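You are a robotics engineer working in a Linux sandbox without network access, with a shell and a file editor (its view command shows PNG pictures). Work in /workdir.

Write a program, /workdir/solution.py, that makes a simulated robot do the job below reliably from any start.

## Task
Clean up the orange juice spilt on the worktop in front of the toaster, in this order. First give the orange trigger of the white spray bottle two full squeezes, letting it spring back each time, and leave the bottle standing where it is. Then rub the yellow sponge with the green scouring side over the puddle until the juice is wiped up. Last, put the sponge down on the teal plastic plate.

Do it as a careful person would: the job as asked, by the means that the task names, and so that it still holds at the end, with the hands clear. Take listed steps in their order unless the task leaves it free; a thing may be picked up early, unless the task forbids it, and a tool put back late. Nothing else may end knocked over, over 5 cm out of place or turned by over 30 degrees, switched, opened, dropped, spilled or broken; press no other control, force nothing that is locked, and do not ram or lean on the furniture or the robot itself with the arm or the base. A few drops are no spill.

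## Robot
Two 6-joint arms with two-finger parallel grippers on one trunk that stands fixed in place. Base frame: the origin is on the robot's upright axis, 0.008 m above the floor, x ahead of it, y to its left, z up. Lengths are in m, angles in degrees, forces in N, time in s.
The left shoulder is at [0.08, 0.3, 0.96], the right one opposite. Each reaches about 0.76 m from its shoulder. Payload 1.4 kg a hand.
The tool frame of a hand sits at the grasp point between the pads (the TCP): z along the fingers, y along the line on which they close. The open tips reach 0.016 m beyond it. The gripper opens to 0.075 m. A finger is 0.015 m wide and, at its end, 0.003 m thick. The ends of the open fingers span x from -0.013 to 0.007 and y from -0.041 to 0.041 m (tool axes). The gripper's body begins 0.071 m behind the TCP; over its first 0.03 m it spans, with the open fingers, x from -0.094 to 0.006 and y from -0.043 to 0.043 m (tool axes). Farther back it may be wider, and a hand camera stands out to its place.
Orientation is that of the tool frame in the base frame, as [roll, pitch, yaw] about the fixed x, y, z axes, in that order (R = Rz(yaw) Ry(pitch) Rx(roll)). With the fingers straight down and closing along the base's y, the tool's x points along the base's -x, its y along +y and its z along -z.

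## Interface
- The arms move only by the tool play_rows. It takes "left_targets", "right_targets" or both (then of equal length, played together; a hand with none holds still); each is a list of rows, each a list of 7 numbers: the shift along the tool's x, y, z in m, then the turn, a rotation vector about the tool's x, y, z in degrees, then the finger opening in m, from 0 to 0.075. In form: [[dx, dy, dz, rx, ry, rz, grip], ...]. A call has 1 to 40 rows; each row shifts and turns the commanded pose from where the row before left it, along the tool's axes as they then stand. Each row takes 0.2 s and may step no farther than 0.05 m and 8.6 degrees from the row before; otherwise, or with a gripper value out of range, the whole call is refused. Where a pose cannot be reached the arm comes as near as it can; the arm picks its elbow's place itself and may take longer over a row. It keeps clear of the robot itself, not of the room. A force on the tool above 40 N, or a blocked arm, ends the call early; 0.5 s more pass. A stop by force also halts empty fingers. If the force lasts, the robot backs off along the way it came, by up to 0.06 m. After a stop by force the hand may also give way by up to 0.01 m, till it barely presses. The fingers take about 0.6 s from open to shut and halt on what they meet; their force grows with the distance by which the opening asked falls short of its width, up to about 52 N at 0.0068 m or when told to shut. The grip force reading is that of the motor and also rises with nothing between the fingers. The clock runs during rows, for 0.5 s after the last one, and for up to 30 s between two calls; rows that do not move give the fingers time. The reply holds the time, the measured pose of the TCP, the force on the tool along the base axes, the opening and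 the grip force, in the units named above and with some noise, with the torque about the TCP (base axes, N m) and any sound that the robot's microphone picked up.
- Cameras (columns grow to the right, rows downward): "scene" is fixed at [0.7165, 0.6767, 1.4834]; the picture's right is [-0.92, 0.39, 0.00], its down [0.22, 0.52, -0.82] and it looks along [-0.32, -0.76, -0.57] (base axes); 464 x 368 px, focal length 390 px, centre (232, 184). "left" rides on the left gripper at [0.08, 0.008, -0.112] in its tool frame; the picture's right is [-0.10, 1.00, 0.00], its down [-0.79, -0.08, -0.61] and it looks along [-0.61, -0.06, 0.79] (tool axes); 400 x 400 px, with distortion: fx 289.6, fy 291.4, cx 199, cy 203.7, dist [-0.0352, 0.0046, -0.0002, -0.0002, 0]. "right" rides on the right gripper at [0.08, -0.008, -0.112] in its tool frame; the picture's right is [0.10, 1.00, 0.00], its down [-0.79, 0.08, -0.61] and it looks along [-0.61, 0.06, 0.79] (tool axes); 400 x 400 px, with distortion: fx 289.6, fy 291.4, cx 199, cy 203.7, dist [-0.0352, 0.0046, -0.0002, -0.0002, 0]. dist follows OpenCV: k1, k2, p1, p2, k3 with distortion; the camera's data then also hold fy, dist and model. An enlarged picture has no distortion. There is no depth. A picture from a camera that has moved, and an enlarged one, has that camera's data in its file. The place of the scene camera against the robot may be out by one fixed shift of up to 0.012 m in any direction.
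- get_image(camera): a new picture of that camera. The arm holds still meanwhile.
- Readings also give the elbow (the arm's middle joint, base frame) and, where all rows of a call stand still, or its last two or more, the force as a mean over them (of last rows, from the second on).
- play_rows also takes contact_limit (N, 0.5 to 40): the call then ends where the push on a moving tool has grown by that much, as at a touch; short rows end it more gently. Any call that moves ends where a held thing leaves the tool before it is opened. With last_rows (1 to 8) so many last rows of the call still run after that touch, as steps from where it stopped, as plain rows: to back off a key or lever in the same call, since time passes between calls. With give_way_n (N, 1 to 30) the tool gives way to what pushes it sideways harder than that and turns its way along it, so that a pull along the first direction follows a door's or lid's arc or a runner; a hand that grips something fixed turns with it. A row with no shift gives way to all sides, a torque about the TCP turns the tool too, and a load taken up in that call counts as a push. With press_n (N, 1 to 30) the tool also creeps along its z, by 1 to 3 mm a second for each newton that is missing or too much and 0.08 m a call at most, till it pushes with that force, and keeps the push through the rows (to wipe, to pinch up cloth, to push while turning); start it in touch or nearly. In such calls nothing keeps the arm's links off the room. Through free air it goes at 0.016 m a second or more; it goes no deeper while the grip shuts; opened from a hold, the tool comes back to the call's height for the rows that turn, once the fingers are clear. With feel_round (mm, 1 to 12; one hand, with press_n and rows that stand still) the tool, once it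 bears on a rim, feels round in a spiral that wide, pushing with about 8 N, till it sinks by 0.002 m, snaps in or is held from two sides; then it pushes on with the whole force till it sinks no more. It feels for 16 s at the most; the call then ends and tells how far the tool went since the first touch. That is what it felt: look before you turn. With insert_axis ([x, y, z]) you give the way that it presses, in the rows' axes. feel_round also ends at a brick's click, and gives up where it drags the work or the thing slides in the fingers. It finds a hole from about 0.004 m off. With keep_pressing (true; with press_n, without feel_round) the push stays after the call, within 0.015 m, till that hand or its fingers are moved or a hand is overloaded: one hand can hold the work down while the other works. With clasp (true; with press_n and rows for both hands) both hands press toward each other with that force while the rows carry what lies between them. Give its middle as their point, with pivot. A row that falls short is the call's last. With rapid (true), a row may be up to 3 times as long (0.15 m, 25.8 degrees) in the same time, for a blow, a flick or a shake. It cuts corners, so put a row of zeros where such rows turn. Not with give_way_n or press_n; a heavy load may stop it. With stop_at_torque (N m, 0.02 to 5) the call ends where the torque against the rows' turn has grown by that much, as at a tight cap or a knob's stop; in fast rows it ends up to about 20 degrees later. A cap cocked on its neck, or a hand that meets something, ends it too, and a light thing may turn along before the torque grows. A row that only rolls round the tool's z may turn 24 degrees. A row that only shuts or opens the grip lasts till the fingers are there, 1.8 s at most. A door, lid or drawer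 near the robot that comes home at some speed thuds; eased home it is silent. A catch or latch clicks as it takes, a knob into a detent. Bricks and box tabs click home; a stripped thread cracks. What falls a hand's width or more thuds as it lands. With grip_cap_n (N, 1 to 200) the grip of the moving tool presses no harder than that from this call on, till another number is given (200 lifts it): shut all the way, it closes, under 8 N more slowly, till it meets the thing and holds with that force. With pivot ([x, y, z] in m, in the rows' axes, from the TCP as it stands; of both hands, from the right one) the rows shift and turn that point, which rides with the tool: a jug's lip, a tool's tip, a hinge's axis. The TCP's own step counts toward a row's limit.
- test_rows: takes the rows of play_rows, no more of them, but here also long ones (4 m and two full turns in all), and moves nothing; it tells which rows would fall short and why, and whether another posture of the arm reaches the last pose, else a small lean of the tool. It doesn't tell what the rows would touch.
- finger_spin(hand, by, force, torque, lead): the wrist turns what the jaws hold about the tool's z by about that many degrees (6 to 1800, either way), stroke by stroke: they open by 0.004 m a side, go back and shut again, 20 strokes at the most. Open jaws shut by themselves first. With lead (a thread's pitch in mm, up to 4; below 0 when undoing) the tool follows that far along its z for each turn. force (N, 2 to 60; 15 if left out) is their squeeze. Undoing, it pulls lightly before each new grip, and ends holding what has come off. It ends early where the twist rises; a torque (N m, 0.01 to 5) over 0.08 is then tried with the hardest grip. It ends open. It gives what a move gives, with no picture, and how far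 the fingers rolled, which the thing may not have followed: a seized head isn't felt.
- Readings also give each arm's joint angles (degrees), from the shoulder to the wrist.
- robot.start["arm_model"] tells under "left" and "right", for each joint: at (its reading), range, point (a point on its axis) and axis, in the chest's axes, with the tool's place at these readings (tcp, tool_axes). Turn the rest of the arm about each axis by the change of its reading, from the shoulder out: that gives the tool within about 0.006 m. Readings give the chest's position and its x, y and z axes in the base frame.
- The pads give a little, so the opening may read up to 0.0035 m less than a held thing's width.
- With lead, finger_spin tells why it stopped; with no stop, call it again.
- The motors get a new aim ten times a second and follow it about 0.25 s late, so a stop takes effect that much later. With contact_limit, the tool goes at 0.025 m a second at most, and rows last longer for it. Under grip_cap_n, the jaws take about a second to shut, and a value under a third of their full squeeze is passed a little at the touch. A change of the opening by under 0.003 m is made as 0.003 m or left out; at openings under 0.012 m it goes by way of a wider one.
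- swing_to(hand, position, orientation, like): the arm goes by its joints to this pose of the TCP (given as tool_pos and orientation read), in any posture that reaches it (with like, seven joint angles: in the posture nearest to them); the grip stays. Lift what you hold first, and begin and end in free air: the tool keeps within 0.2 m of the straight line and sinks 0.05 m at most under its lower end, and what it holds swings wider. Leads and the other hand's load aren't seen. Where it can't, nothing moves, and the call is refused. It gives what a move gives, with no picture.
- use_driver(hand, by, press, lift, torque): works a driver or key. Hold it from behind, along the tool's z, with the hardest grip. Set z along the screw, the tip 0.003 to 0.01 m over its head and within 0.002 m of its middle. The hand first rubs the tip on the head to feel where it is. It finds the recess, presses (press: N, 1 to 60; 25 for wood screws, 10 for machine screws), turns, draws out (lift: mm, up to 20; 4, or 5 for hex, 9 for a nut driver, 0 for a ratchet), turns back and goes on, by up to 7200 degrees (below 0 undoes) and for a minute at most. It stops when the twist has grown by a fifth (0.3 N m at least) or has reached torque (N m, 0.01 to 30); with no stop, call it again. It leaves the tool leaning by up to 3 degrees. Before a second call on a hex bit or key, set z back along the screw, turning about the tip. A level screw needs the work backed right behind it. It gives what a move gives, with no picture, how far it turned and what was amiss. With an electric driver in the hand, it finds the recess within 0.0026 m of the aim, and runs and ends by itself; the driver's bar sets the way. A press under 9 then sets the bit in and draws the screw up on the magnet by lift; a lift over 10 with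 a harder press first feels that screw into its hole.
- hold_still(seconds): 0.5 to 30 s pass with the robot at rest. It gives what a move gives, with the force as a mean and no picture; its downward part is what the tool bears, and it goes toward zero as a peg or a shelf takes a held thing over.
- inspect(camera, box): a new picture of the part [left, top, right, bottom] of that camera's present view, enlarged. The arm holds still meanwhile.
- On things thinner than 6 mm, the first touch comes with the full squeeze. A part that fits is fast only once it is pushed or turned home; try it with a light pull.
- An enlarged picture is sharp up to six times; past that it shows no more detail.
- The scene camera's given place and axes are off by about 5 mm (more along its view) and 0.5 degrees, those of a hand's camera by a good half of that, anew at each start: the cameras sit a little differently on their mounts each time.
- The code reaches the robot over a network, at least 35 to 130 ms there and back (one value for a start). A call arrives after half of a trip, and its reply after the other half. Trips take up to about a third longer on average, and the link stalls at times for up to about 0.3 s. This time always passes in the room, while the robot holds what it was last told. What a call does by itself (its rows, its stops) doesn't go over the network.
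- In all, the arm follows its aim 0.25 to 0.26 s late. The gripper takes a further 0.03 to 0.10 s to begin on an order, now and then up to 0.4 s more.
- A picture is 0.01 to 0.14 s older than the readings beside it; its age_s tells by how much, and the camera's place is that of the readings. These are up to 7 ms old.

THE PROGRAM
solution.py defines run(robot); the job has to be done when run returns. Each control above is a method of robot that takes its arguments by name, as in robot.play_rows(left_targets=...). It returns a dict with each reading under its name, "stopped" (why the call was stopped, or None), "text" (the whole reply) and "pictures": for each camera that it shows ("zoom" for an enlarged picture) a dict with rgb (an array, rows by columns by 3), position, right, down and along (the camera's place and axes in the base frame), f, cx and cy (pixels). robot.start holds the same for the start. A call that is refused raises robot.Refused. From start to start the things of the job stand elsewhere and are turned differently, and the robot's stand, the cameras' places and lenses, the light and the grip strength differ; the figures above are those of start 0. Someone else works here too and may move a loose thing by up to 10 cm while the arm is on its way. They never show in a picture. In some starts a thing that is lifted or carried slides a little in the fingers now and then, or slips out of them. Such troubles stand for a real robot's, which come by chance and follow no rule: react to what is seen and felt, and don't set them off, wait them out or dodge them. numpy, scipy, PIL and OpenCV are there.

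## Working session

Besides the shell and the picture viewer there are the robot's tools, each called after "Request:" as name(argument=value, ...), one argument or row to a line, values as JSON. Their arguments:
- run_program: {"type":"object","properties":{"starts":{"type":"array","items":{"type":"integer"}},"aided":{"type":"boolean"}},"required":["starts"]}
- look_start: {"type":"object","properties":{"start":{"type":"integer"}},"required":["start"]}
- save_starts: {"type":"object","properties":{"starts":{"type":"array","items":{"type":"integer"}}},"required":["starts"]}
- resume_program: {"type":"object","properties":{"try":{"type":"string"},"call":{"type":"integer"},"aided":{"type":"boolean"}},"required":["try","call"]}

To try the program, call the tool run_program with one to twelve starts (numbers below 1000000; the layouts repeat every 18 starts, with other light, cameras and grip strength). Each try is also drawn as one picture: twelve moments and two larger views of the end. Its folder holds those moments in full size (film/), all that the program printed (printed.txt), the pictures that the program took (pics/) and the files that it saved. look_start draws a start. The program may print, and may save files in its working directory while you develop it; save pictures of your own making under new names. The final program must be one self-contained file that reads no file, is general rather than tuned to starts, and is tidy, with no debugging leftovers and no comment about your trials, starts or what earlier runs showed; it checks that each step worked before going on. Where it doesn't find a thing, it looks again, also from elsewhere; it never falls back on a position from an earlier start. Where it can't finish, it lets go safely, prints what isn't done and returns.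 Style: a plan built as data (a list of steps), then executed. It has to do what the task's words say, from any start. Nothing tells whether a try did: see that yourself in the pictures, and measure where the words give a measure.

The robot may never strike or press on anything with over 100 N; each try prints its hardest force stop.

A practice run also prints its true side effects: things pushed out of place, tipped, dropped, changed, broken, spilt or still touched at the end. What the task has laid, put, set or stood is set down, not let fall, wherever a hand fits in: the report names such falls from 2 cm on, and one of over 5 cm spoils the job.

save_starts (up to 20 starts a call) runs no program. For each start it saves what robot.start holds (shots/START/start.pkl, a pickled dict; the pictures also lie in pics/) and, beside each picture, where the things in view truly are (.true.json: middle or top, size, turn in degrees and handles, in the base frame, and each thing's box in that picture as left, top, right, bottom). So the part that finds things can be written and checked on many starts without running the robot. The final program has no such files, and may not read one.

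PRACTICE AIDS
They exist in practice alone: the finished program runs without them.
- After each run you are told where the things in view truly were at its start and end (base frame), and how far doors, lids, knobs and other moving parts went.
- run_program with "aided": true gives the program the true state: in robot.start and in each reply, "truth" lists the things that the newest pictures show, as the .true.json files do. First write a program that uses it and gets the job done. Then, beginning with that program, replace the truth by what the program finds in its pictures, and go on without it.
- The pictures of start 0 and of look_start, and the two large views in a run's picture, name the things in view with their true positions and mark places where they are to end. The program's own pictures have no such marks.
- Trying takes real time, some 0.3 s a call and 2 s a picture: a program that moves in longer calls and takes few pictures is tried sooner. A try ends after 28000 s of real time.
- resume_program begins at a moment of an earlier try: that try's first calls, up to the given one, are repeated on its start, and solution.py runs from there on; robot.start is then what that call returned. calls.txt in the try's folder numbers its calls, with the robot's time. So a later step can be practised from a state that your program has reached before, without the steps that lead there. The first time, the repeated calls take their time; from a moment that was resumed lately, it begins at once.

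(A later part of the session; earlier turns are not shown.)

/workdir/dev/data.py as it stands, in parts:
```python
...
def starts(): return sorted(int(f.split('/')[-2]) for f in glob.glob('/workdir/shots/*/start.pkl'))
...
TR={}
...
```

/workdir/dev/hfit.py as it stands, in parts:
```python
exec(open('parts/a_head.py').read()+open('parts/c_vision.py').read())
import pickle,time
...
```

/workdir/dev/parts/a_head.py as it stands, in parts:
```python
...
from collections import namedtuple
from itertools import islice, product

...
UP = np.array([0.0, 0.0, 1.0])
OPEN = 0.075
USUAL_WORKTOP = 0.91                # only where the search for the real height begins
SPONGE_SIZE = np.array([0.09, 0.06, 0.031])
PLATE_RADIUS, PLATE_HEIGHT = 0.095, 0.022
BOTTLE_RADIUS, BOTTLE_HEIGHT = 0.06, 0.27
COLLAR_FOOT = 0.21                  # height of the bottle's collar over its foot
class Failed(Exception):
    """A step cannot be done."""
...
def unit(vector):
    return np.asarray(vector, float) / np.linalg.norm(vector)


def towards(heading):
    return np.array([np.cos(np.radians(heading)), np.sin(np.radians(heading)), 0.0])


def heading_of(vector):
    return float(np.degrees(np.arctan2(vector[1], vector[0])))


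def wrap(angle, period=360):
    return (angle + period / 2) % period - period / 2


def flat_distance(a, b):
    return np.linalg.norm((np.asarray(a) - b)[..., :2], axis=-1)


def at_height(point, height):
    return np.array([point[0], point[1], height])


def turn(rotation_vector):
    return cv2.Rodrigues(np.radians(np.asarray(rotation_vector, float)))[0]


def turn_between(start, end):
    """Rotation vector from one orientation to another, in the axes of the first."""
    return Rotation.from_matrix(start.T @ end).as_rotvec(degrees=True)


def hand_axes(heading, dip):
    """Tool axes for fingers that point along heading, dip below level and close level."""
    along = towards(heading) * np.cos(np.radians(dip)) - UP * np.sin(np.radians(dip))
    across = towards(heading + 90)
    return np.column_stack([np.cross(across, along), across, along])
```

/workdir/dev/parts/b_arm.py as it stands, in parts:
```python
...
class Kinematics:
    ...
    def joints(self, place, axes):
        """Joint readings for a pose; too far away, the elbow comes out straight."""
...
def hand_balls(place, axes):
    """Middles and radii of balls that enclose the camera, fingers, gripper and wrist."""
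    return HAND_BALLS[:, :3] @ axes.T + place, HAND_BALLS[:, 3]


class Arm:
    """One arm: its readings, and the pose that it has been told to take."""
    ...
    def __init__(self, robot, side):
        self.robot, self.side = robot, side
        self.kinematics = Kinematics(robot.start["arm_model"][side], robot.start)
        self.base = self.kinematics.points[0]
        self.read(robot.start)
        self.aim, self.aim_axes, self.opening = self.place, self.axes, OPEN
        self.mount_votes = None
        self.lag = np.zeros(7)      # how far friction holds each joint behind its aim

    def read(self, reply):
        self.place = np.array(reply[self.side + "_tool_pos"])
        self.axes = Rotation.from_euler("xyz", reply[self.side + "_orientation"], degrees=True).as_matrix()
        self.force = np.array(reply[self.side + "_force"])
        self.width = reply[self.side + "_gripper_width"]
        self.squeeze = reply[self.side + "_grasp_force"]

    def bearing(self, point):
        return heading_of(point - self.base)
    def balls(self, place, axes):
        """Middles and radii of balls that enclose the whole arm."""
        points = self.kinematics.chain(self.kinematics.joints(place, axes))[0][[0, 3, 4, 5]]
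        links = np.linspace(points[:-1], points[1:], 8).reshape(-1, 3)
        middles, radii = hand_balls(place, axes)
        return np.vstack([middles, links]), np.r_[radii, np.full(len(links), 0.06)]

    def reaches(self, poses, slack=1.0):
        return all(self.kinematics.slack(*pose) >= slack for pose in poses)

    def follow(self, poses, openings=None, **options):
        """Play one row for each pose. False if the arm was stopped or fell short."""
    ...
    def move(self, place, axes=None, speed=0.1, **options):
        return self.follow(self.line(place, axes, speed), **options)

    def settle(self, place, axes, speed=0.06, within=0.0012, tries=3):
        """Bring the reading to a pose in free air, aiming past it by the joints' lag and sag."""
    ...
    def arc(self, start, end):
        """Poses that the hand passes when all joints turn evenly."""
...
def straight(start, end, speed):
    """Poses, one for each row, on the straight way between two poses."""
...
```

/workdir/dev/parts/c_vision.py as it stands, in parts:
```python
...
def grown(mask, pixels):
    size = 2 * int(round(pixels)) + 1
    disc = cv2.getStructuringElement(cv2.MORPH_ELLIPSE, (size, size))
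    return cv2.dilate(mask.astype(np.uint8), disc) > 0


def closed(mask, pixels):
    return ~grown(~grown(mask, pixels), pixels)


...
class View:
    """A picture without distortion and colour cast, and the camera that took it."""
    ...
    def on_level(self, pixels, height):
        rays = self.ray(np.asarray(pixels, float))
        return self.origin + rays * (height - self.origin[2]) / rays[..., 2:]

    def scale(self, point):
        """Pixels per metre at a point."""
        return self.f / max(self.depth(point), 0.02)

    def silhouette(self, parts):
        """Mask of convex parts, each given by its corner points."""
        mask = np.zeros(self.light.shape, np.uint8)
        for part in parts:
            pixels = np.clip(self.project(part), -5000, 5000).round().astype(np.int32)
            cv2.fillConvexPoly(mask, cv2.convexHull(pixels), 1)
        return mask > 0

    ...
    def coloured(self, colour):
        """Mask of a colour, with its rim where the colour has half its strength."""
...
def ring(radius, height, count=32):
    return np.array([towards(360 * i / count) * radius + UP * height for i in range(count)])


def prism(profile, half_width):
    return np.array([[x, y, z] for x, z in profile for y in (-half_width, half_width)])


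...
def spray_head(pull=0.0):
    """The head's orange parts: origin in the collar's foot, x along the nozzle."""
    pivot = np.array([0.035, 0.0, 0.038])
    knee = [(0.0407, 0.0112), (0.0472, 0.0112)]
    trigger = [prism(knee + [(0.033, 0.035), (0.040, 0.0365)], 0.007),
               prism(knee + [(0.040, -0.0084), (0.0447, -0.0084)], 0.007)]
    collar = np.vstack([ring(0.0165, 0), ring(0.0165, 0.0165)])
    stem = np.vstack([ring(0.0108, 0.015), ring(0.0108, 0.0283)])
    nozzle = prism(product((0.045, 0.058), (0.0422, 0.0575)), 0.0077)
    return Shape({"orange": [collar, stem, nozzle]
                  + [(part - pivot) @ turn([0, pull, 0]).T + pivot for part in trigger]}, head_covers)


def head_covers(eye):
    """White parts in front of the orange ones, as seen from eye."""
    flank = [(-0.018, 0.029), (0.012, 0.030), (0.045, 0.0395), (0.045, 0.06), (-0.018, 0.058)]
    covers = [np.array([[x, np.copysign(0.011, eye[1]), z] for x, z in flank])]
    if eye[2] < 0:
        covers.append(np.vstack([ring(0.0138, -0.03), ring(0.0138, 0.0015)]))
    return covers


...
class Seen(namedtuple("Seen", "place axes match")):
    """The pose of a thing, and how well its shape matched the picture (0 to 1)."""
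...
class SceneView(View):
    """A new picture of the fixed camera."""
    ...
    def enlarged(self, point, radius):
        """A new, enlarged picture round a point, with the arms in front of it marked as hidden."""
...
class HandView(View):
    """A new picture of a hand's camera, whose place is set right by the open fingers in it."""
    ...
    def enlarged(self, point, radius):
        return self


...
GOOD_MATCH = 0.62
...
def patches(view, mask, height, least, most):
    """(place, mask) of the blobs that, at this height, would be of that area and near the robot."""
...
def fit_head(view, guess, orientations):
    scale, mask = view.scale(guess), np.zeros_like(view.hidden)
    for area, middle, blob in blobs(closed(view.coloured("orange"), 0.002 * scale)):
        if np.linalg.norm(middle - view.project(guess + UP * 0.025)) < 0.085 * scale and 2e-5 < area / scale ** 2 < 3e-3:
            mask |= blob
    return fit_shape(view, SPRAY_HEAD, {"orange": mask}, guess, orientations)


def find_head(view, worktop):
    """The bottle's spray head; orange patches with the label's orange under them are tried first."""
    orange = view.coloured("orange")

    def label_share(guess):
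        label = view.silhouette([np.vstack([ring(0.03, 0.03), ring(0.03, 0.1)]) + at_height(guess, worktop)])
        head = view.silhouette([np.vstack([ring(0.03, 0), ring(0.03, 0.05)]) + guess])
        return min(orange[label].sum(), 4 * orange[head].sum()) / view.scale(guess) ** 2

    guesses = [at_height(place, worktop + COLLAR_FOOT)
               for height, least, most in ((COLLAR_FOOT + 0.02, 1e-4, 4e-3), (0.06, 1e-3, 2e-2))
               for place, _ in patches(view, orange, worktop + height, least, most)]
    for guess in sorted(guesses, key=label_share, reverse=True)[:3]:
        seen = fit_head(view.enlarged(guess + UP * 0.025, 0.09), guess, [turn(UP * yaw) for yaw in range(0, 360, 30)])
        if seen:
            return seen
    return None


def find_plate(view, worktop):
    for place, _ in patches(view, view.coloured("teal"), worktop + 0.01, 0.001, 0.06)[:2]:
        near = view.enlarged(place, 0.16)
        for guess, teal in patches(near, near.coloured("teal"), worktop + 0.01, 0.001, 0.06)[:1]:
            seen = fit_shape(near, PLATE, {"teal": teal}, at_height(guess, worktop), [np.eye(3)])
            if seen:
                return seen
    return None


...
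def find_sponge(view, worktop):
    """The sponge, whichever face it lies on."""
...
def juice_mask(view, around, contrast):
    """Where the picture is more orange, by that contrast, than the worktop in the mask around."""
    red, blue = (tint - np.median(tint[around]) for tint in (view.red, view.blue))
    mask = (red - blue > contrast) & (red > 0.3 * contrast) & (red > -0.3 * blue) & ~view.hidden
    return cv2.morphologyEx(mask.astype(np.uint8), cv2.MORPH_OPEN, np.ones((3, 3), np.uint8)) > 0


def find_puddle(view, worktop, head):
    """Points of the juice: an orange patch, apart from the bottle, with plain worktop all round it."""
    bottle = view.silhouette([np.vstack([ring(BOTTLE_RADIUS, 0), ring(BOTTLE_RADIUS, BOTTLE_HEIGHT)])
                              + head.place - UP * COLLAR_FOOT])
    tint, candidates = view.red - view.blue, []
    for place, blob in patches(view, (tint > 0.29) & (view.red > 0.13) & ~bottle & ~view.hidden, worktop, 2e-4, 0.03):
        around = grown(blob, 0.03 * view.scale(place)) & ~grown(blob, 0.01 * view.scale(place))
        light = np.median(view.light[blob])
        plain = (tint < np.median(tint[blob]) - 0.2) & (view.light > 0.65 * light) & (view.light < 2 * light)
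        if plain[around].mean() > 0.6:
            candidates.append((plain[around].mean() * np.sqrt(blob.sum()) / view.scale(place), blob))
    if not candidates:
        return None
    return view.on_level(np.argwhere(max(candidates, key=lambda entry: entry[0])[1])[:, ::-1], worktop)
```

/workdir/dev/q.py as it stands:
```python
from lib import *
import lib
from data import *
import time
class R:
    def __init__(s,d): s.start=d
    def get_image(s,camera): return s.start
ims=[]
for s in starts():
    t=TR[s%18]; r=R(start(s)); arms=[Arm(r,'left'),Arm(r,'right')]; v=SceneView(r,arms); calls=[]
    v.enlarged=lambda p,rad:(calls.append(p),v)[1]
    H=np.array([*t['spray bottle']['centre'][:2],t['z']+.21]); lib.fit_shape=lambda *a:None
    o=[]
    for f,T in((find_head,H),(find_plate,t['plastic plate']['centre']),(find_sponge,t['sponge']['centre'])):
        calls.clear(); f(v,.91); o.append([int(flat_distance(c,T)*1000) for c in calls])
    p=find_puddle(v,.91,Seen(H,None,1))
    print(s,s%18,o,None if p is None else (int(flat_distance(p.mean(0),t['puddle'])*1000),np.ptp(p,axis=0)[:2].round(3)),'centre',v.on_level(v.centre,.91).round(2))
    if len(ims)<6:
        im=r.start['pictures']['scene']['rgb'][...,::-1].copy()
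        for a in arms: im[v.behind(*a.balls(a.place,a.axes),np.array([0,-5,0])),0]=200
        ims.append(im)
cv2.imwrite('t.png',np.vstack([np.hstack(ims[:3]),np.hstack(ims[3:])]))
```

View /workdir/dev/t.png

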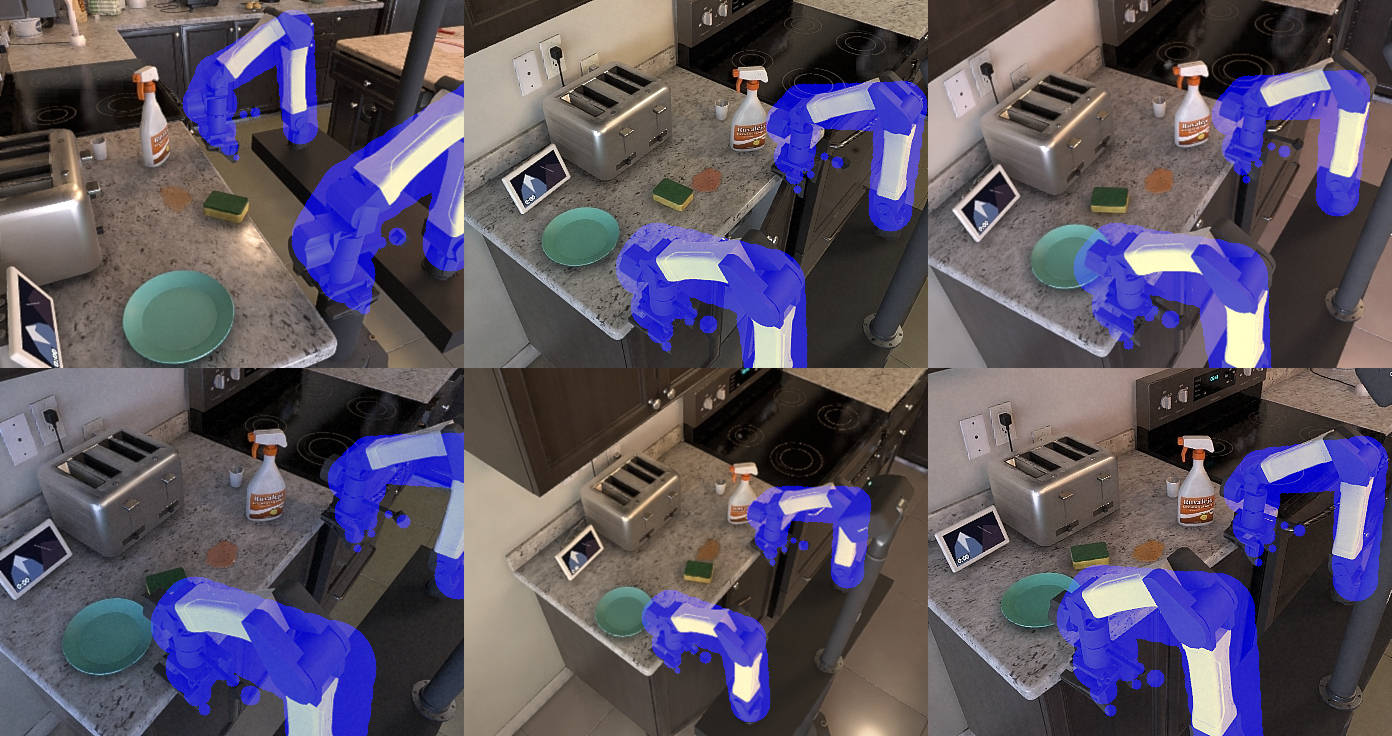

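```bash
cd /workdir/dev; python3 - <<'EOF'
p='parts/c_vision.py'; s=open(p).read()
a=s.index('def find_head'); b=s.index('def find_plate')
s=s[:a]+'''def find_head(view, worktop):
    """The bottle's spray head; orange patches over a white neck and an orange label are tried first."""
    orange = view.coloured("orange")

    def likeness(guess):
        label, neck = (view.silhouette([drum(0.5 * width, low, high) + at_height(guess, worktop)])
                       for width, low, high in ((0.07, 0.03, 0.1), (0.04, 0.13, 0.17)))
        white = (view.light * ~orange)[neck].sum() / (neck.sum() + 1)
        return white * np.clip(orange[label].sum() / view.scale(guess) ** 2, 0.0002, 0.001)

    merged = grown(orange, 0.012 * view.scale(view.on_level(view.centre, worktop)))
    guesses = [at_height(place, worktop + COLLAR_FOOT)
               for place, _ in patches(view, merged, worktop + COLLAR_FOOT + 0.02, 5e-4, 0.01)]
    for guess in sorted(guesses, key=likeness, reverse=True)[:4]:
        seen = fit_head(view.enlarged(guess + UP * 0.025, 0.09), guess, [turn(UP * yaw) for yaw in range(0, 360, 30)])
        if seen:
            return seen
    return None


'''+s[b:]
s=s.replace('''def prism(''','''def drum(radius, low, high):
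    return np.vstack([ring(radius, low), ring(radius, high)])


def prism(''')
s=s.replace('''    collar = np.vstack([ring(0.0165, 0), ring(0.0165, 0.0165)])
    stem = np.vstack([ring(0.0108, 0.015), ring(0.0108, 0.0283)])
''','''    collar, stem = drum(0.0165, 0, 0.0165), drum(0.0108, 0.015, 0.0283)
''').replace("np.vstack([ring(0.0138, -0.03), ring(0.0138, 0.0015)])","drum(0.0138, -0.03, 0.0015)")
s=s.replace('''[np.vstack([ring(BOTTLE_RADIUS, 0), ring(BOTTLE_RADIUS, BOTTLE_HEIGHT)])
                              + head.place - UP * COLLAR_FOOT]''','''[drum(BOTTLE_RADIUS, 0, BOTTLE_HEIGHT) + head.place - UP * COLLAR_FOOT]''')
s=s.replace("merged = grown(orange, 0.012 * view.scale(view.on_level(view.centre, worktop)))","merged = grown(orange, 4)")
open(p,'w').write(s)
EOF
cat parts/a_head.py parts/b_arm.py parts/c_vision.py > lib.py; python3 q.py | sed 's/\].*//' | tr '\n' ';'
```

```text
0 0 [[68, 379, 1089, 859;1 1 [[22, 426, 253;2 2 [[17, 417, 238;3 3 [[42, 401, 238, 514;4 4 [[28, 204, 378;5 5 [[38, 478, 303;6 6 [[35, 318, 490;7 7 [[237, 29, 390;9 9 [[39, 367, 209, 206;10 10 [[64, 427, 594;11 11 [[159, 7, 321;12 12 [[34, 194, 355;13 13 [[47, 266, 428;14 14 [[23, 207, 379, 160;15 15 [[21, 384, 221;16 16 [[33, 195, 369;17 17 [[30, 219, 380, 133;18 0 [[33, 210, 376;19 1 [[38, 458, 267;20 2 [[68, 1036, 387, 873;21 3 [[51, 258, 420, 72;22 4 [[17, 183, 355;23 5 [[52, 224, 384;24 6 [[50, 286, 449;25 7 [[24, 274, 438;26 8 [[25, 172, 324;27 9 [[19, 404, 249;28 10 [[48, 457, 283;29 11 [[7, 172, 346;30 12 [[13, 207, 361;31 13 [[61, 335, 524;32 14 [[11, 177, 347, 341;33 15 [[44, 1114, 367, 529;34 16 [[214, 32, 373;35 17 [[24, 193, 348;36 0 [[46, 209, 387;37 1 [[35, 384, 209, 425;38 2 [[26, 459, 288;39 3 [[41, 202, 364;40 4 [[36, 222, 246, 400;41 5 [[35, 274, 441;42 6 [[22, 329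, 504;43 7 [[18, 302, 461;44 8 [[53, 501;45 9 [[35, 371, 207, 162;46 10 [[13, 266, 64, 184;47 11 [[40, 331, 1126, 910;48 12 [[23, 199, 363;49 13 [[243, 60, 401;50 14 [[17, 180, 348;51 15 [[36, 318, 503;52 16 [[45, 307, 492;53 17 [[45, 363, 1069, 536;54 0 [[65, 245, 421;55 1 [[48, 271, 461, 188;56 2 [[52, 333, 503;57 3 [[84, 357, 553;58 4 [[5, 344, 1227, 1082;59 5 [[64, 351, 514;60 6 [[28, 365, 532, 831;61 7 [[18, 255, 1142, 426;62 8 [[42, 208;63 9 [[216, 38, 381;64 10 [[81, 381, 913, 542;65 11 [[38, 241, 404;66 12 [[30, 182, 339;67 13 [[50, 260, 437;68 14 [[20, 291, 465, 767;69 15 [[274, 31, 460;70 16 [[74, 283, 446;71 17 [[26, 191, 333;72 0 [[48, 305, 502;73 1 [[36, 510, 330;74 2 [[42, 464, 305;75 3 [[47, 282, 472;76 4 [[13, 301, 485;80 8 [[48, 192, 313, 354;
```

```bash
cd /workdir/dev; python3 - <<'EOF'
p='parts/b_arm.py'; s=open(p).read()
s=s.replace('''        self.squeeze = reply[self.side + "_grasp_force"]
''','''        self.squeeze = reply[self.side + "_grasp_force"]
        self.heard_click = "click" in reply["text"]
''')
s=s.replace('''        self.force = np.array(reply[self.side + "_force"])
''','')
s=s.replace('''        self.mount_votes = None
''','''        self.way_out = None         # the pose by which the hand gets clear of what it is at
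        self.mount_votes = None
''')
s=s.replace('''        return np.vstack([middles, links]), np.r_[radii, np.full(len(links), 0.06)]''','''        return np.vstack([middles, links, points[1]]), np.r_[radii, np.full(len(links), 0.06), 0.09]''')
open(p,'w').write(s)
p='parts/c_vision.py'; s=open(p).read()
s=s.replace('''        near = view.enlarged(place, 0.16)
        for guess, teal in patches(near, near.coloured("teal"), worktop + 0.01, 0.001, 0.06)[:1]:
''','''        near = view.enlarged(place, 0.16)
        for guess, teal in patches(near, near.coloured("teal"), worktop + 0.01, 0.001, 0.06)[:1]:
            near.hidden |= closed(near.coloured("green") | near.coloured("yellow"), 2)
''')
open(p,'w').write(s)
EOF
cat > parts/d_job.py <<'EOF'
# ---------------------------------------------------------------- poses of the hands

TRIGGER_GRIP = np.array([0.0145, 0.0, -0.013])      # between neck and trigger, from the collar's foot
HEAD_SPAN, PULLED_SPAN = 0.064, 0.047               # from neck to trigger, free and pulled home
FINGERTIP = np.array([0.0056, 0.0, 0.0155])
SPONGE_GRIP = 0.043
CARRY, PRESS = 0.038, 0.02                          # how far the sponge is lifted, and aimed into the worktop


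def trigger_pose(head, side, back):
    """Fingers that come from a side of the head and are that far back from closing on it."""
    axes = head.axes @ hand_axes(side, -8)
    return head.place + head.axes @ (TRIGGER_GRIP - towards(side) * back) - axes[:, 2] * 0.008, axes


def holding_pose(middle, heading, dip):
    """Fingers that hold the sponge across its width."""
    return middle - towards(heading) * 0.012 + UP * 0.008, hand_axes(heading, dip)


def touching_pose(spot, heading, dip):
    axes = hand_axes(heading, dip)
    return spot - axes @ FINGERTIP, axes


def raised(pose, up, back=0.0):
    place, axes = pose
    return place + UP * up - towards(heading_of(axes[:, 2])) * back, axes


def through(stations, speed):
    return [pose for a, b in zip(stations, stations[1:]) for pose in straight(a, b, speed)]


def lies_flat(sponge):
    return abs(sponge.axes[2, 2]) > 0.8


# ---------------------------------------------------------------- the job

class Job:
    """What is known of the worktop, and what the steps of the plan do and check."""

    def __init__(self, robot):
        self.robot = robot
        self.arms = self.wiper, self.sprayer = Arm(robot, "left"), Arm(robot, "right")
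        self.camera = View(robot.start["pictures"]["scene"])
        self.worktop = USUAL_WORKTOP
        self.head = self.plate = self.sponge = self.puddle = self.juice = None
        self.side = None                # the side of the head from which the fingers come
        self.dip = self.level = None    # how the sponge is held, and its middle's height on the worktop
        self.squeezes = 0
        for arm in self.arms:
            back = arm.place - towards(arm.bearing(arm.place)) * 0.02
            arm.way_out = at_height(back, max(back[2], self.worktop + 0.05)), arm.axes

    # ------------------------------------------------------------ getting about

    def clearance(self, middles, radii):
        """The least gap between balls and the bottle or the plate."""
        gaps = [1.0]
        for thing, radius, top in ((self.head, BOTTLE_RADIUS, BOTTLE_HEIGHT), (self.plate, PLATE_RADIUS + 0.02, PLATE_HEIGHT)):
            if thing:
                gaps.append((np.maximum(flat_distance(middles, thing.place) - radius,
                                        middles[:, 2] - self.worktop - top) - radii).min())
        return min(gaps)

    def possible(self, arm, poses):
        return arm.reaches(poses, 3) and all(self.clearance(*hand_balls(*pose)) > 0.005 for pose in poses)

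    def covered(self, arm, pose, points):
        """Share of the points that an arm in this pose hides from the scene camera."""
        middles, radii = arm.balls(*pose)
        rays, offsets = points - self.camera.origin, middles - self.camera.origin
        shares = np.clip(offsets @ rays.T / (rays ** 2).sum(axis=1), 0, 1)
        gaps = np.linalg.norm(offsets[:, None] - shares[..., None] * rays, axis=2) - radii[:, None]
        return np.clip(1 - gaps.min(axis=0) / 0.04, 0, 1).mean()

    def rest_pose(self, arm, bearing):
        return at_height(arm.base + towards(bearing) * 0.25, self.worktop + 0.19), hand_axes(bearing, 45)

    def travel(self, arm, end):
        """Go through free air: directly if that way is clear, else with the hand drawn in."""
        start = arm.aim, arm.aim_axes
        way = arm.arc(start, end)
        gaps = [self.clearance(*hand_balls(*pose)) for pose in [start] + way]
        if min(gaps) < min(0.05, gaps[0], gaps[-1]) - 0.002:
            first, last = (self.rest_pose(arm, arm.bearing(place + axes @ arm.kinematics.wrist))
                           for place, axes in (start, end))
            way = arm.arc(start, first) + arm.arc(first, last) + arm.arc(last, end)
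        if not arm.follow(way) and np.linalg.norm(arm.place - end[0]) > 0.03:
            raise Failed(f"the {arm.side} arm was held up on its way")

    def withdraw(self, arm):
        """Let go and get clear."""
        if arm is self.wiper and self.holds_sponge():
            arm.move(at_height(arm.aim, self.level), speed=0.04)
        if arm.opening < OPEN:
            arm.grip(OPEN)
        if arm.way_out:
            arm.move(*arm.way_out, speed=0.08)
            arm.way_out = None

    def park(self, arm):
        """Let go, and rest where the arm hides the least from the scene camera."""
        self.withdraw(arm)
        middle = self.camera.on_level(self.camera.centre, self.worktop)
        places = [middle] + [thing.place for thing in (self.head, self.plate, self.sponge) if thing]
        points = np.vstack([place + ring(radius, 0, 8) for place in places for radius in (0.04, 0.1)])
        poses = [self.rest_pose(arm, np.copysign(bearing, arm.base[1])) for bearing in range(0, 91, 15)]
        pose = min(poses, key=lambda pose: round(self.covered(arm, pose, points), 2))
        if np.linalg.norm(pose[0] - arm.aim) > 0.03:
            self.travel(arm, pose)

    def park_both(self):
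        for arm in self.arms:
            self.park(arm)

    def hands_clear(self):
        return all(arm.width > OPEN - 0.005 and arm.place[2] > self.worktop + 0.1
                   and self.clearance(*hand_balls(arm.place, arm.axes)) > 0.02 for arm in self.arms)

    # ------------------------------------------------------------ looking

    def scene(self):
        return SceneView(self.robot, self.arms)

    def views(self):
        """Pictures from one place after another: the scene camera's, then those of the free hands."""
        yield self.scene()
        for bearing, arm in product((-20, 10, -50, 40), self.arms):
            if arm.opening == OPEN:
                self.withdraw(arm)
                self.travel(arm, self.rest_pose(arm, bearing * np.sign(arm.base[1])))
                yield self.scene()
                yield HandView(arm)

    def search(self, name, find, *known):
        for view in self.views():
            found = find(view, self.worktop, *known)
            if found is not None:
                return found
        raise Failed(f"the {name} is nowhere to be seen")

    def survey(self):
        """Find the things, and the worktop's height from the size at which the plate shows."""
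        self.plate = self.search("plate", find_plate)
        self.park_both()
        self.plate = self.search("plate", find_plate)
        self.worktop = self.plate.place[2]
        self.head = self.search("spray bottle", find_head)
        self.juice = self.puddle = self.search("juice", find_puddle, self.head)
        self.wiper, self.sprayer = sorted(self.arms, key=lambda arm: flat_distance(arm.base, self.plate.place))

    def surveyed(self):
        return self.puddle is not None

    # ------------------------------------------------------------ the spray bottle

    def look_at_head(self):
        head = fit_head(HandView(self.sprayer), self.head.place, [turn(UP * self.head.heading)])
        if not head:
            raise Failed("the spray head is not where it was seen")
        self.head = head

    def trigger_error(self, back):
        return np.linalg.norm(self.sprayer.place - trigger_pose(self.head, self.side, back)[0])

    def reach_trigger(self):
        arm = self.sprayer
        self.park(arm)
        self.head = self.search("spray bottle", find_head)
        self.travel(arm, self.rest_pose(arm, arm.bearing(self.head.place)))
        upright = turn(UP * self.head.heading)
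        self.look_at_head()
        self.head = self.head._replace(axes=upright)
        ways = [(side + skew, far) for skew, far, side in product((0, 5, -5, 10, -10, 15, -15), (0.1, 0.08, 0.06), (-90, 90))
                if arm.reaches([trigger_pose(self.head, side + skew, back) for back in (far, 0)], 2)]
        if not ways:
            raise Failed("the trigger is out of reach")
        self.side, far = ways[0]
        self.travel(arm, trigger_pose(self.head, self.side, far))
        self.look_at_head()
        for was, back, within in ((far, 0.035, 0.003), (0.035, 0.0, 0.0025)):
            if self.trigger_error(was) > 0.4 * was:
                raise Failed("the spray bottle has been moved")
            arm.way_out = trigger_pose(self.head, self.side, far)
            for _ in range(3):
                arm.settle(*trigger_pose(self.head, self.side, back), speed=0.05)
                self.look_at_head()
                if not within < self.trigger_error(back) < 0.015:
                    break

    def at_trigger(self):
        return self.sprayer.way_out is not None and self.trigger_error(0) < 0.007

    def squeeze(self):
        """Pull the trigger home and let it go; the hand gives way so that the neck's finger stays put."""
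        arm = self.sprayer
        if self.trigger_error(0) > 0.003:
            arm.settle(*trigger_pose(self.head, self.side, 0), speed=0.03)
        openings = [*np.linspace(OPEN, PULLED_SPAN - 0.007, 8), PULLED_SPAN - 0.007, PULLED_SPAN - 0.007]
        poses = [(arm.aim - self.head.axes[:, 0] * (HEAD_SPAN - np.clip(opening, PULLED_SPAN, HEAD_SPAN)) / 2,
                  arm.aim_axes) for opening in openings]
        arm.follow(poses, openings)
        pulled = arm.width < PULLED_SPAN + 0.004 and arm.squeeze > 15
        arm.follow(poses[::-1] + poses[:1] * 3, openings[::-1] + [OPEN] * 3)
        self.squeezes += pulled and arm.width > OPEN - 0.002
        self.look_at_head()

    def leave_bottle(self):
        self.park(self.sprayer)
        self.head = self.search("spray bottle", find_head)

    def bottle_stands(self):
        return abs(self.head.place[2] - self.worktop - COLLAR_FOOT) < 0.05 and self.head.axes[2, 2] > 0.95

    # ------------------------------------------------------------ picking up the sponge

    def steepest_dip(self):
        """The steepest hold in which the sponge still gets to the puddle's far side and the plate."""
        arm = self.wiper
        far_side = self.puddle[flat_distance(self.puddle, arm.base).argmax()]
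        places = [at_height(far_side - towards(arm.bearing(far_side)) * 0.015, self.worktop + 0.015),
                  at_height(self.plate.place, self.worktop + 0.015 + CARRY)]
        return next((dip for dip in range(54, 42, -2)
                     if arm.reaches([holding_pose(place, arm.bearing(place), dip) for place in places], 3)), 42)

    def grip_for(self, sponge, steepest):
        """(heading, dip) of fingers that can take and lift the sponge; None if there is none."""
        bearing = self.wiper.bearing(sponge.place)
        heading = bearing + wrap(sponge.heading - bearing, 180)
        for dip in range(steepest, 41, -2) if lies_flat(sponge) else ():
            pose = holding_pose(at_height(sponge.place, self.worktop + 0.015), heading, dip)
            if self.possible(self.wiper, [pose, raised(pose, 0.04)]):
                return heading, dip
        return None

    def fingertips_on(self, spot, heading):
        """The steepest fingers that can touch a spot from above; None if there are none."""
        poses = (touching_pose(spot, heading, dip) for dip in range(51, 29, -3))
        return next((pose for pose in poses if self.possible(self.wiper, [pose, raised(pose, 0.015)])), None)

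    def has_room(self, place, now):
        """Whether the sponge can be slid from where it is now to a place, clear of things and of the edge."""
        across = np.cross(UP, unit(self.plate.place - self.puddle.mean(axis=0)))
        outward = -across * np.sign(across @ self.plate.place)
        overhang = [(point - self.plate.place) @ outward for point in (place, now)]
        gaps = [self.clearance(at_height(point, self.worktop)[None], 0.045) for point in (place, now)]
        return overhang[0] <= max(0.04, overhang[1]) and gaps[0] >= min(0, gaps[1])

    def slide_for(self, sponge, steepest):
        """Poses in which two fingertips press on the sponge, pull it, and turn it till it can be taken."""
        bearing = self.wiper.bearing(sponge.place)
        top = sponge.place + UP * (np.abs(sponge.axes[2]) @ SPONGE_SIZE) / 2
        if lies_flat(sponge):
            top = sponge.place + UP * SPONGE_SIZE[2] / 2
            slides = sorted(product((0, 0.04, 0.08, 0.12, 0.16), (0, -30, 30, -60, 60), range(-75, 76, 15)),
                            key=lambda slide: 500 * slide[0] + 0.1 * abs(slide[1]) + abs(slide[2]))
        else:
            veer = wrap(heading_of(sponge.axes[:, 2]) - bearing, 180)
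            slides = [(0.05, veer, 0), (0.05, veer + 180, 0)]
        for pull, veer, twist in slides:
            away = towards(bearing + veer)
            outcomes = [sponge._replace(place=sponge.place - away * pull * share, axes=turn(UP * twist * share) @ sponge.axes)
                        for share in (0.65, 1.0)]
            if lies_flat(sponge) and not all(self.grip_for(outcome, steepest) for outcome in outcomes):
                continue
            if not all(self.has_room(outcome.place, sponge.place) for outcome in outcomes):
                continue
            trail = away * (0.012 if pull and lies_flat(sponge) else 0.0)
            for heading in bearing - twist * np.array([0.5, 0.25, 0.75, 0, 1]):
                stations = [self.fingertips_on(top + trail, heading),
                            self.fingertips_on(top + trail - away * pull, heading),
                            self.fingertips_on(top + turn(UP * twist) @ trail - away * pull, heading + twist)]
                if all(stations) and self.possible(self.wiper, through(stations, 0.1)):
                    return stations
        raise Failed("the sponge is out of reach")

    def look_at_sponge(self):
        sponge = find_sponge(HandView(self.wiper), self.worktop)
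        if not sponge:
            raise Failed("the sponge is not where it was seen")
        self.sponge = sponge

    def slide(self, stations):
        """The soft wrist lets pressing fingers creep outward, so they are aimed that much short."""
        arm = self.wiper
        arm.grip(0.04)
        arm.settle(*raised(stations[0], 0.01), within=0.003)
        arm.way_out = raised(stations[-1], 0.06, 0.04)
        pressed = [raised(station, -0.018, 0.008) for station in stations]
        arm.follow(through([(arm.aim, arm.aim_axes), *pressed, raised(stations[-1], 0.015)], 0.04))
        self.withdraw(arm)

    def pick_up(self):
        arm = self.wiper
        self.park(arm)
        self.sponge = self.search("sponge", find_sponge)
        self.plate = self.search("plate", find_plate)
        steepest = self.steepest_dip()
        bearing = arm.bearing(self.sponge.place)
        reach = min(flat_distance(self.sponge.place, arm.base) - 0.07, 0.58)
        self.travel(arm, (at_height(arm.base + towards(bearing) * reach, self.worktop + 0.12), hand_axes(bearing, 46)))
        for _ in range(8):
            self.look_at_sponge()
            grip = self.grip_for(self.sponge, steepest)
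            stations = [holding_pose(self.sponge.place, *grip)] if grip else self.slide_for(self.sponge, steepest)
            place, axes = raised(stations[0], 0.04 if grip else 0.025, 0.015 if grip else 0.025)
            if np.linalg.norm(arm.place - place) > 0.012 or np.linalg.norm(turn_between(arm.axes, axes)) > 8:
                arm.way_out = raised((place, axes), 0.03, 0.02)
                arm.settle(place, axes, speed=0.1, within=0.004, tries=2)
            elif grip:
                self.take(stations[0], grip[1])
                return
            else:
                self.slide(stations)
        raise Failed("the sponge does not come to lie where it can be taken")

    def take(self, pose, dip):
        arm = self.wiper
        arm.settle(*raised(pose, 0.028), within=0.002, tries=2)
        arm.settle(*pose, within=0.002)
        if arm.place[2] > pose[0][2] + 0.007:
            raise Failed("the fingers did not get down beside the sponge")
        arm.grip(SPONGE_GRIP)
        self.dip, self.level = dip, self.sponge.place[2] + arm.place[2] - pose[0][2]
        if self.holds_sponge():
            arm.settle(*raised((arm.place, arm.axes), 0.025), tries=1)

    def holds_sponge(self):
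        return self.wiper.opening == SPONGE_GRIP and self.wiper.squeeze > 2.0

    # ------------------------------------------------------------ wiping

    def sponge_over(self, place, lift):
        return holding_pose(at_height(place, self.level + lift), self.wiper.bearing(place), self.dip)

    def nearest_possible(self, place, lift, refuge):
        """The sponge over a place, or as little as need be from there towards a refuge."""
        for share in np.linspace(0, 1, 21):
            pose = self.sponge_over(place + (refuge - place) * share, max(lift, 0))
            if self.possible(self.wiper, [pose]):
                return raised(pose, min(lift, 0))
        raise Failed("the sponge cannot be brought where it has to go")

    def carry(self, stations, speed):
        arm = self.wiper
        arrived = arm.follow(through([(arm.aim, arm.aim_axes), *stations], speed))
        arm.way_out = raised((at_height(arm.aim, self.level), arm.aim_axes), 0.09, 0.04)
        if not self.holds_sponge():
            raise Failed("the sponge slipped out of the fingers")
        if not arrived and flat_distance(arm.place, stations[-1][0]) > 0.02:
            raise Failed("the arm was held up with the sponge")

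    def wipe(self):
        """Rub to and fro over the juice and a margin round it, then look what is left."""
        middle = self.juice.mean(axis=0)
        frame = turn(UP * self.wiper.bearing(middle))
        refuge = middle - frame[:, 0] * 0.06
        along, across, _ = np.maximum(np.abs((self.juice - middle) @ frame).max(axis=0) + 0.03 - SPONGE_SIZE / 2, 0.025)
        corners = [middle + frame @ [lane * along, side * across, 0]
                   for lane, side in ((-1, 1), (-1, -1), (0, -1), (0, 1), (1, 1), (1, -1))]
        strokes = [self.nearest_possible(corner, -PRESS, refuge) for corner in corners + corners[-2::-1]]
        above = self.nearest_possible(corners[0], 0.025, refuge)
        self.carry([above], 0.1)
        self.carry(strokes + [above], 0.07)
        self.look_at_juice()

    def look_at_juice(self):
        middle = self.puddle.mean(axis=0)
        spots = [self.nearest_possible(middle + (self.plate.place - middle) * share, CARRY, self.wiper.base)
                 for share in (0.4, 0.5, 0.6, 0.8, 1.0)]
        self.carry([min(spots, key=lambda pose: round(self.covered(self.wiper, pose, self.puddle[::10]), 2))], 0.1)
        radius = flat_distance(self.puddle, middle).max()
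        view = self.scene().enlarged(middle, radius + 0.04)
        if view.hidden[view.silhouette([self.puddle])].mean() > 0.05:
            self.travel(self.sprayer, self.rest_pose(self.sprayer, self.sprayer.bearing(middle)))
            view, radius = HandView(self.sprayer), radius + 0.05
        region = view.silhouette([middle + ring(radius + 0.015, 0)])
        left = [blob for _, blob in patches(view, juice_mask(view, region, 0.15) & region, self.worktop, 2e-5, 1)]
        self.juice = view.on_level(np.argwhere(np.any(left, axis=0))[:, ::-1], self.worktop) if left else None

    def wiped_up(self):
        return self.juice is None

    # ------------------------------------------------------------ putting the sponge away

    def put_on_plate(self):
        arm = self.wiper
        self.plate = find_plate(self.scene(), self.worktop) or self.plate
        for _ in range(4):
            aimed = self.plate.place
            self.carry([self.nearest_possible(aimed, CARRY, arm.base)], 0.1)
            self.plate = find_plate(HandView(arm), self.level - SPONGE_SIZE[2] / 2) or self.search("plate", find_plate)
            if flat_distance(self.plate.place, aimed) < 0.02:
                break
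        self.carry([self.nearest_possible(self.plate.place, lift, arm.base) for lift in (0.02, -0.008)], 0.04)
        arm.grip(OPEN)
        self.park(arm)
        self.sponge = self.search("sponge", find_sponge)
        self.plate = self.search("plate", find_plate)

    def sponge_on_plate(self):
        return flat_distance(self.sponge.place, self.plate.place) < 0.035 and lies_flat(self.sponge)


# ---------------------------------------------------------------- the plan

Step = namedtuple("Step", "goal act check tries needs", defaults=[3, None])

AT_TRIGGER = Step("put the fingers round the trigger", Job.reach_trigger, Job.at_trigger, 5)
SPONGE_IN_HAND = Step("pick up the sponge", Job.pick_up, Job.holds_sponge, 5)
PLAN = [
    Step("raise the hands out of the way", Job.park_both, Job.hands_clear),
    Step("find the plate, the spray bottle and the juice", Job.survey, Job.surveyed, 2),
    AT_TRIGGER,
    Step("give the trigger its first squeeze", Job.squeeze, lambda job: job.squeezes >= 1, needs=AT_TRIGGER),
    Step("give the trigger its second squeeze", Job.squeeze, lambda job: job.squeezes >= 2, needs=AT_TRIGGER),
    Step("leave the bottle standing", Job.leave_bottle, Job.bottle_stands),
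    SPONGE_IN_HAND,
    Step("wipe up the juice", Job.wipe, Job.wiped_up, 6, needs=SPONGE_IN_HAND),
    Step("put the sponge down on the plate", Job.put_on_plate, Job.sponge_on_plate, 5, needs=SPONGE_IN_HAND),
    Step("take the hands clear", Job.park_both, Job.hands_clear),
]


def execute(step, job):
    """Try a step till its check holds; what it needs is done again if that has come undone."""
    for _ in range(step.tries):
        if step.needs and not step.needs.check(job):
            execute(step.needs, job)
        try:
            step.act(job)
            if step.check(job):
                return
            trouble = "its check did not hold"
        except (Failed, job.robot.Refused) as error:
            trouble = str(error)
        print(f"{step.goal}: {trouble}")
    raise Failed(f"could not {step.goal}")


def run(robot):
    job = Job(robot)
    for number, step in enumerate(PLAN):
        try:
            execute(step, job)
        except Failed as error:
            for arm in job.arms:
                with suppress(Failed, robot.Refused):
                    job.park(arm)
            print(f"Stopped: {error}. Not done:", "; ".join(left.goal for left in PLAN[number:]))
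            return
    print("Done: sprayed twice, wiped up the juice and put the sponge on the plate.")
EOF
sed -i 's/^from itertools/from contextlib import suppress\nfrom itertools/' parts/a_head.py
cat > dbg.py <<'EOF'


import pickle as _pk, time as _tm
np.set_printoptions(suppress=True,linewidth=220,precision=4)
class Spy:
    def __init__(s,r): s._r=r; s.start=r.start; s.Refused=r.Refused; s.log=[('start',{},r.start)]; s.txt=[]
    def __getattr__(s,n):
        def f(**k):
            r=getattr(s._r,n)(**k); s.log.append((n,k,r))
            if n=='play_rows':
                sd='left' if 'left_targets' in k else 'right'
                ex=[l for l in r['text'].split('\n') if not l.startswith(('time','left_','right_','chest')) and 'joints allow' not in l]
                s.say(f"#{len(s.log)-1} t={r['time']} {sd[0]} n={len(k[sd+'_targets'])}",r[sd+'_tool_pos'],'F',r[sd+'_force'],'w',r[sd+'_gripper_width'],r[sd+'_grasp_force'],'q',[round(x) for x in r[sd+'_joint angles']],{a:b for a,b in k.items() if 'targets' not in a} or '',r['stopped'] or '',ex or '')
            else: s.say(f"#{len(s.log)-1}",n,*k.values())
            return r
        return f
    def say(s,*a): s.txt.append(' '.join(str(x) for x in a))
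    def close(s):
        open('trace.txt','w').write('\n'.join(s.txt)+'\n'); _pk.dump(s.log,open('log.pkl','wb'))
def thing(r,name):
    return next((t for t in r.get('truth') or [] if t['name'].endswith(name)),None)
_fit=fit_shape
def fit_shape(view,shape,masks,guess,ors):
    global GOOD_MATCH
    g=GOOD_MATCH; GOOD_MATCH=-1; t0=_tm.process_time(); f=_fit(view,shape,masks,guess,ors); GOOD_MATCH=g
    nm={'orange':'spray bottle','teal':'plate'}.get(next(iter(shape.parts)),'sponge'); t=thing(_spy.log[-1][2],nm) or {}
    ex=''
    if f and nm=='spray bottle' and isinstance(view,HandView):
        a=_job.sprayer; ex='pad '+str((f.axes.T@(a.place+a.axes[:,2]*.008-f.place)*1e3).round(1))
    if f: say('   > fit',nm,type(view).__name__[0],f.place,'yaw',round(f.heading,1),'up',f.axes[:,2].round(2),'m',round(f.match,2),ex,f'{_tm.process_time()-t0:.1f}s','|',t.get('centre',''),t.get('yaw',''),t.get('tilt',''))
    else: say('   > fit',nm,None)
    return f if f and f.match>g else None
_ex=execute
def execute(step,job):
    global _job
    _job=job; say('==',step.goal); return _ex(step,job)
_print=print
def print(*a): _print(*a); say('!!',*a)
_run=run
def run(robot):
    global say,_spy
    _spy=spy=Spy(robot); say=spy.say
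    try: _run(spy)
    finally: spy.close()
EOF
cat > mk.sh <<'EOF'
cd /workdir/dev; cat parts/a_head.py parts/b_arm.py parts/c_vision.py parts/d_job.py > lib.py; cat lib.py "$@" > ../solution.py; python3 -c "import ast;ast.parse(open('/workdir/solution.py').read())"
EOF
sh mk.sh dbg.py
cat > q.py <<'EOF'
from lib import *
from data import *
import time
class R:
    def __init__(s,d): s.start=d
def mk(s):
    t=TR[s%18]; j=Job(R(start(s))); j.worktop=t['z']; b=t['spray bottle']
    j.head=Seen(np.array([*b['centre'][:2],t['z']+.21]),turn(UP*(b['yaw']+180)),1)
    j.plate=Seen(at_height(t['plastic plate']['centre'],t['z']),np.eye(3),1)
    j.sponge=Seen(np.array(t['sponge']['centre']),turn(UP*t['syaw']),1)
    j.puddle=np.vstack([t['puddle']+ring(r,0) for r in(.02,.035,.048)]); j.level=t['z']+.0155
    return j
if __name__=='__main__':
  for s in [0,1,2,3,4,5,6,7,26,9,10,11,12,13,14,15,16,17]:
    j=mk(s); st=j.steepest_dip(); g=j.grip_for(j.sponge,st); o=''
    t0=time.time()
    if not g:
        try: o=[(p.round(3),round(heading_of(a[:,2])),round(np.degrees(np.arcsin(-a[2,2])))) for p,a in j.slide_for(j.sponge,st)]
        except Failed as e: o=e
    a=j.sprayer
    ways=[(side + skew, far) for skew, far, side in product((0, 5, -5, 10, -10, 15, -15), (0.1, 0.08, 0.06), (-90, 90)) if a.reaches([trigger_pose(j.head, side + skew, back) for back in (far, 0)], 2)]
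    print(s,ways[:1],st,g,o,round(time.time()-t0,2))
  print(a.kinematics.joints(*j.rest_pose(a,0)))
  for s in starts():
    j=mk(s); j.dip=j.steepest_dip(); m=j.puddle.mean(0)
    print(s,[round(j.covered(j.wiper,j.nearest_possible(m+(j.plate.place-m)*sh,CARRY,j.wiper.base),j.puddle),2) for sh in(.4,.5,.6,.8,1)],end=' ')
EOF
python3 q.py | sed 's/np.float64//g'
```

```text
0 [(-90, 0.1)] 44 (-43.64680804622031, 44)  0.01
1 [(-90, 0.1)] 42 (5.136378492427728, 42)  0.01
2 [(-90, 0.1)] 50 None [(array([0.58 , 0.052, 0.949]), -18, 51), (array([0.58 , 0.052, 0.949]), -18, 51), (array([0.58 , 0.053, 0.949]), -33, 51)] 0.01
3 [(-90, 0.08)] 54 None [(array([0.549, 0.185, 0.948]), -6, 51), (array([0.549, 0.185, 0.948]), -6, 51), (array([0.549, 0.186, 0.948]), -21, 51)] 0.02
4 [(-90, 0.1)] 50 (28.559620478319815, 50)  0.01
5 [(-90, 0.08)] 44 None [(array([0.642, 0.024, 0.952]), 5, 36), (array([0.608, 0.041, 0.953]), 5, 45), (array([0.601, 0.041, 0.953]), -55, 45)] 0.04
6 [(-90, 0.1)] 44 (21.68229161324492, 44)  0.01
7 [(-90, 0.1)] 42 (-3.2154839917482185, 42)  0.01
26 [(-90, 0.1)] 54 (46.353191953779685, 54)  0.01
9 [(-90, 0.1)] 42 None [(array([0.68 , 0.052, 0.951]), -7, 33), (array([0.573, 0.095, 0.953]), -7, 51), (array([0.567, 0.092, 0.953]), -67, 51)] 0.05
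10 [(-90, 0.1)] 42 (-43.181697035548154, 42)  0.01
11 [(-90, 0.06)] 54 (-1.9091524329963931, 54)  0.01
12 [(-90, 0.1)] 42 (-74.57783868126131, 42)  0.01
13 [(-90, 0.1)] 50 (44.09061955080087, 50)  0.01
14 [(-90, 0.1)] 54 (-29.427456403189755, 54)  0.01
15 [(-90, 0.1)] 54 (46.3531919537797, 54)  0.01
16 [(-90, 0.1)] 50 (-50.44033203100555, 50)  0.01
17 [(-80, 0.06)] 54 (-48.15484286479199, 54)  0.01
[-6.82870936e-03 -3.01074858e+01  0.00000000e+00  1.06317728e+02
  5.87930222e+01  8.99987405e+01  9.16272106e-04]
0 [(0.95), (0.96), (0.95), (0.88), (0.78)] 1 [(1.0), (0.99), (0.87), (0.27), (0.0)] 2 [(1.0), (1.0), (1.0), (0.84), (0.28)] 3 [(1.0), (1.0), (1.0), (0.84), (0.27)] 4 [(0.97), (0.78), (0.42), (0.0), (0.0)] 5 [(1.0), (1.0), (1.0), (1.0), (1.0)] 6 [(1.0), (1.0), (1.0), (1.0), (0.93)] 7 [(0.61), (0.43), (0.25), (0.02), (0.0)] 9 [(1.0), (0.83), (0.39), (0.0), (0.0)] 10 [(1.0), (1.0), (1.0), (1.0), (1.0)] 11 [(0.99), (0.98), (0.85), (0.15), (0.0)] 12 [(1.0), (1.0), (1.0), (1.0), (0.92)] 13 [(0.78), (0.55), (0.33), (0.04), (0.0)] 14 [(1.0), (1.0), (1.0), (0.94), (0.27)] 15 [(1.0), (1.0), (0.94), (0.17), (0.0)] 16 [(1.0), (0.99), (0.77), (0.03), (0.0)] 17 [(1.0), (1.0), (1.0), (0.84), (0.25)] 18 [(1.0), (1.0), (0.86), (0.08), (0.0)] 19 [(1.0), (1.0), (1.0), (0.99), (0.61)] 20 [(0.71), (0.66), (0.59), (0.38), (0.1)] 21 [(0.88), (0.8), (0.72), (0.42), (0.02)] 22 [(0.9), (0.57), (0.18), (0.0), (0.0)] 23 [(1.0), (1.0), (1.0), (0.55), (0.01)] 24 [(0.86), (0.65), (0.44), (0.09), (0.0)] 25 [(1.0), (1.0), (1.0), (1.0), (0.91)] 26 [(1.0), (1.0), (0.94), (0.34), (0.0)] 27 [(1.0), (1.0), (1.0), (0.51), (0.0)] 28 [(1.0), (1.0), (0.99), (0.53), (0.03)] 29 [(1.0), (1.0), (1.0), (0.87), (0.21)] 30 [(1.0), (1.0), (1.0), (1.0), (0.88)] 31 [(0.55), (0.42), (0.26), (0.02), (0.0)] 32 [(1.0),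 (1.0), (1.0), (0.5), (0.01)] 33 [(0.29), (0.16), (0.05), (0.0), (0.0)] 34 [(0.76), (0.61), (0.36), (0.0), (0.0)] 35 [(0.95), (0.75), (0.44), (0.02), (0.0)] 36 [(1.0), (0.89), (0.56), (0.02), (0.0)] 37 [(1.0), (0.91), (0.6), (0.03), (0.0)] 38 [(1.0), (1.0), (1.0), (1.0), (1.0)] 39 [(1.0), (1.0), (0.93), (0.18), (0.0)] 40 [(0.99), (0.85), (0.5), (0.01), (0.0)] 41 [(0.94), (0.91), (0.85), (0.66), (0.34)] 42 [(1.0), (1.0), (0.99), (0.96), (0.87)] 43 [(1.0), (1.0), (1.0), (1.0), (0.98)] 44 [(0.89), (0.87), (0.89), (0.98), (1.0)] 45 [(1.0), (0.97), (0.66), (0.0), (0.0)] 46 [(0.0), (0.0), (0.0), (0.0), (0.0)] 47 [(0.72), (0.68), (0.62), (0.41), (0.13)] 48 [(1.0), (1.0), (1.0), (1.0), (1.0)] 49 [(0.38), (0.14), (0.02), (0.0), (0.0)] 50 [(1.0), (1.0), (0.99), (0.43), (0.0)] 51 [(0.88), (0.83), (0.69), (0.46), (0.21)] 52 [(0.96), (0.95), (0.87), (0.75), (0.52)] 53 [(0.87), (0.88), (0.86), (0.74), (0.56)] 54 [(1.0), (1.0), (1.0), (0.69), (0.03)] 55 [(1.0), (1.0), (1.0), (1.0), (1.0)] 56 [(0.95), (0.99), (1.0), (1.0), (1.0)] 57 [(0.97), (0.99), (1.0), (1.0), (1.0)] 58 [(0.62), (0.54), (0.42), (0.16), (0.0)] 59 [(0.99), (1.0), (1.0), (0.99), (0.99)] 60 [(0.09), (0.01), (0.0), (0.0), (0.0)] 61 [(0.95), (0.93), (0.84), (0.58), (0.29)] 62 [(0.99), (0.99), (0.99), (0.72), (0.11)] 63 [(0.06), (0.0), (0.0), (0.0), (0.0)] 64 [(0.19), (0.06), (0.01), (0.0), (0.0)] 65 [(1.0), (1.0), (1.0), (1.0), (0.73)] 66 [(1.0), (1.0), (1.0), (1.0), (0.85)] 67 [(1.0), (1.0), (1.0), (0.96), (0.26)] 68 [(1.0), (1.0), (1.0), (1.0), (1.0)] 69 [(0.73), (0.55), (0.36), (0.09), (0.0)] 70 [(0.86), (0.7), (0.57), (0.2), (0.0)] 71 [(0.94), (0.69), (0.3), (0.0), (0.0)] 72 [(0.98), (1.0), (1.0), (1.0), (1.0)] 73 [(0.93), (0.98), (1.0), (1.0), (1.0)] 74 [(1.0), (1.0), (1.0), (1.0), (0.86)] 75 [(0.99), (1.0), (1.0), (1.0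), (1.0)] 76 [(1.0), (1.0), (0.99), (0.99), (0.96)] 80 [(0.89), (0.84), (0.69), (0.13), (0.0)] 
```

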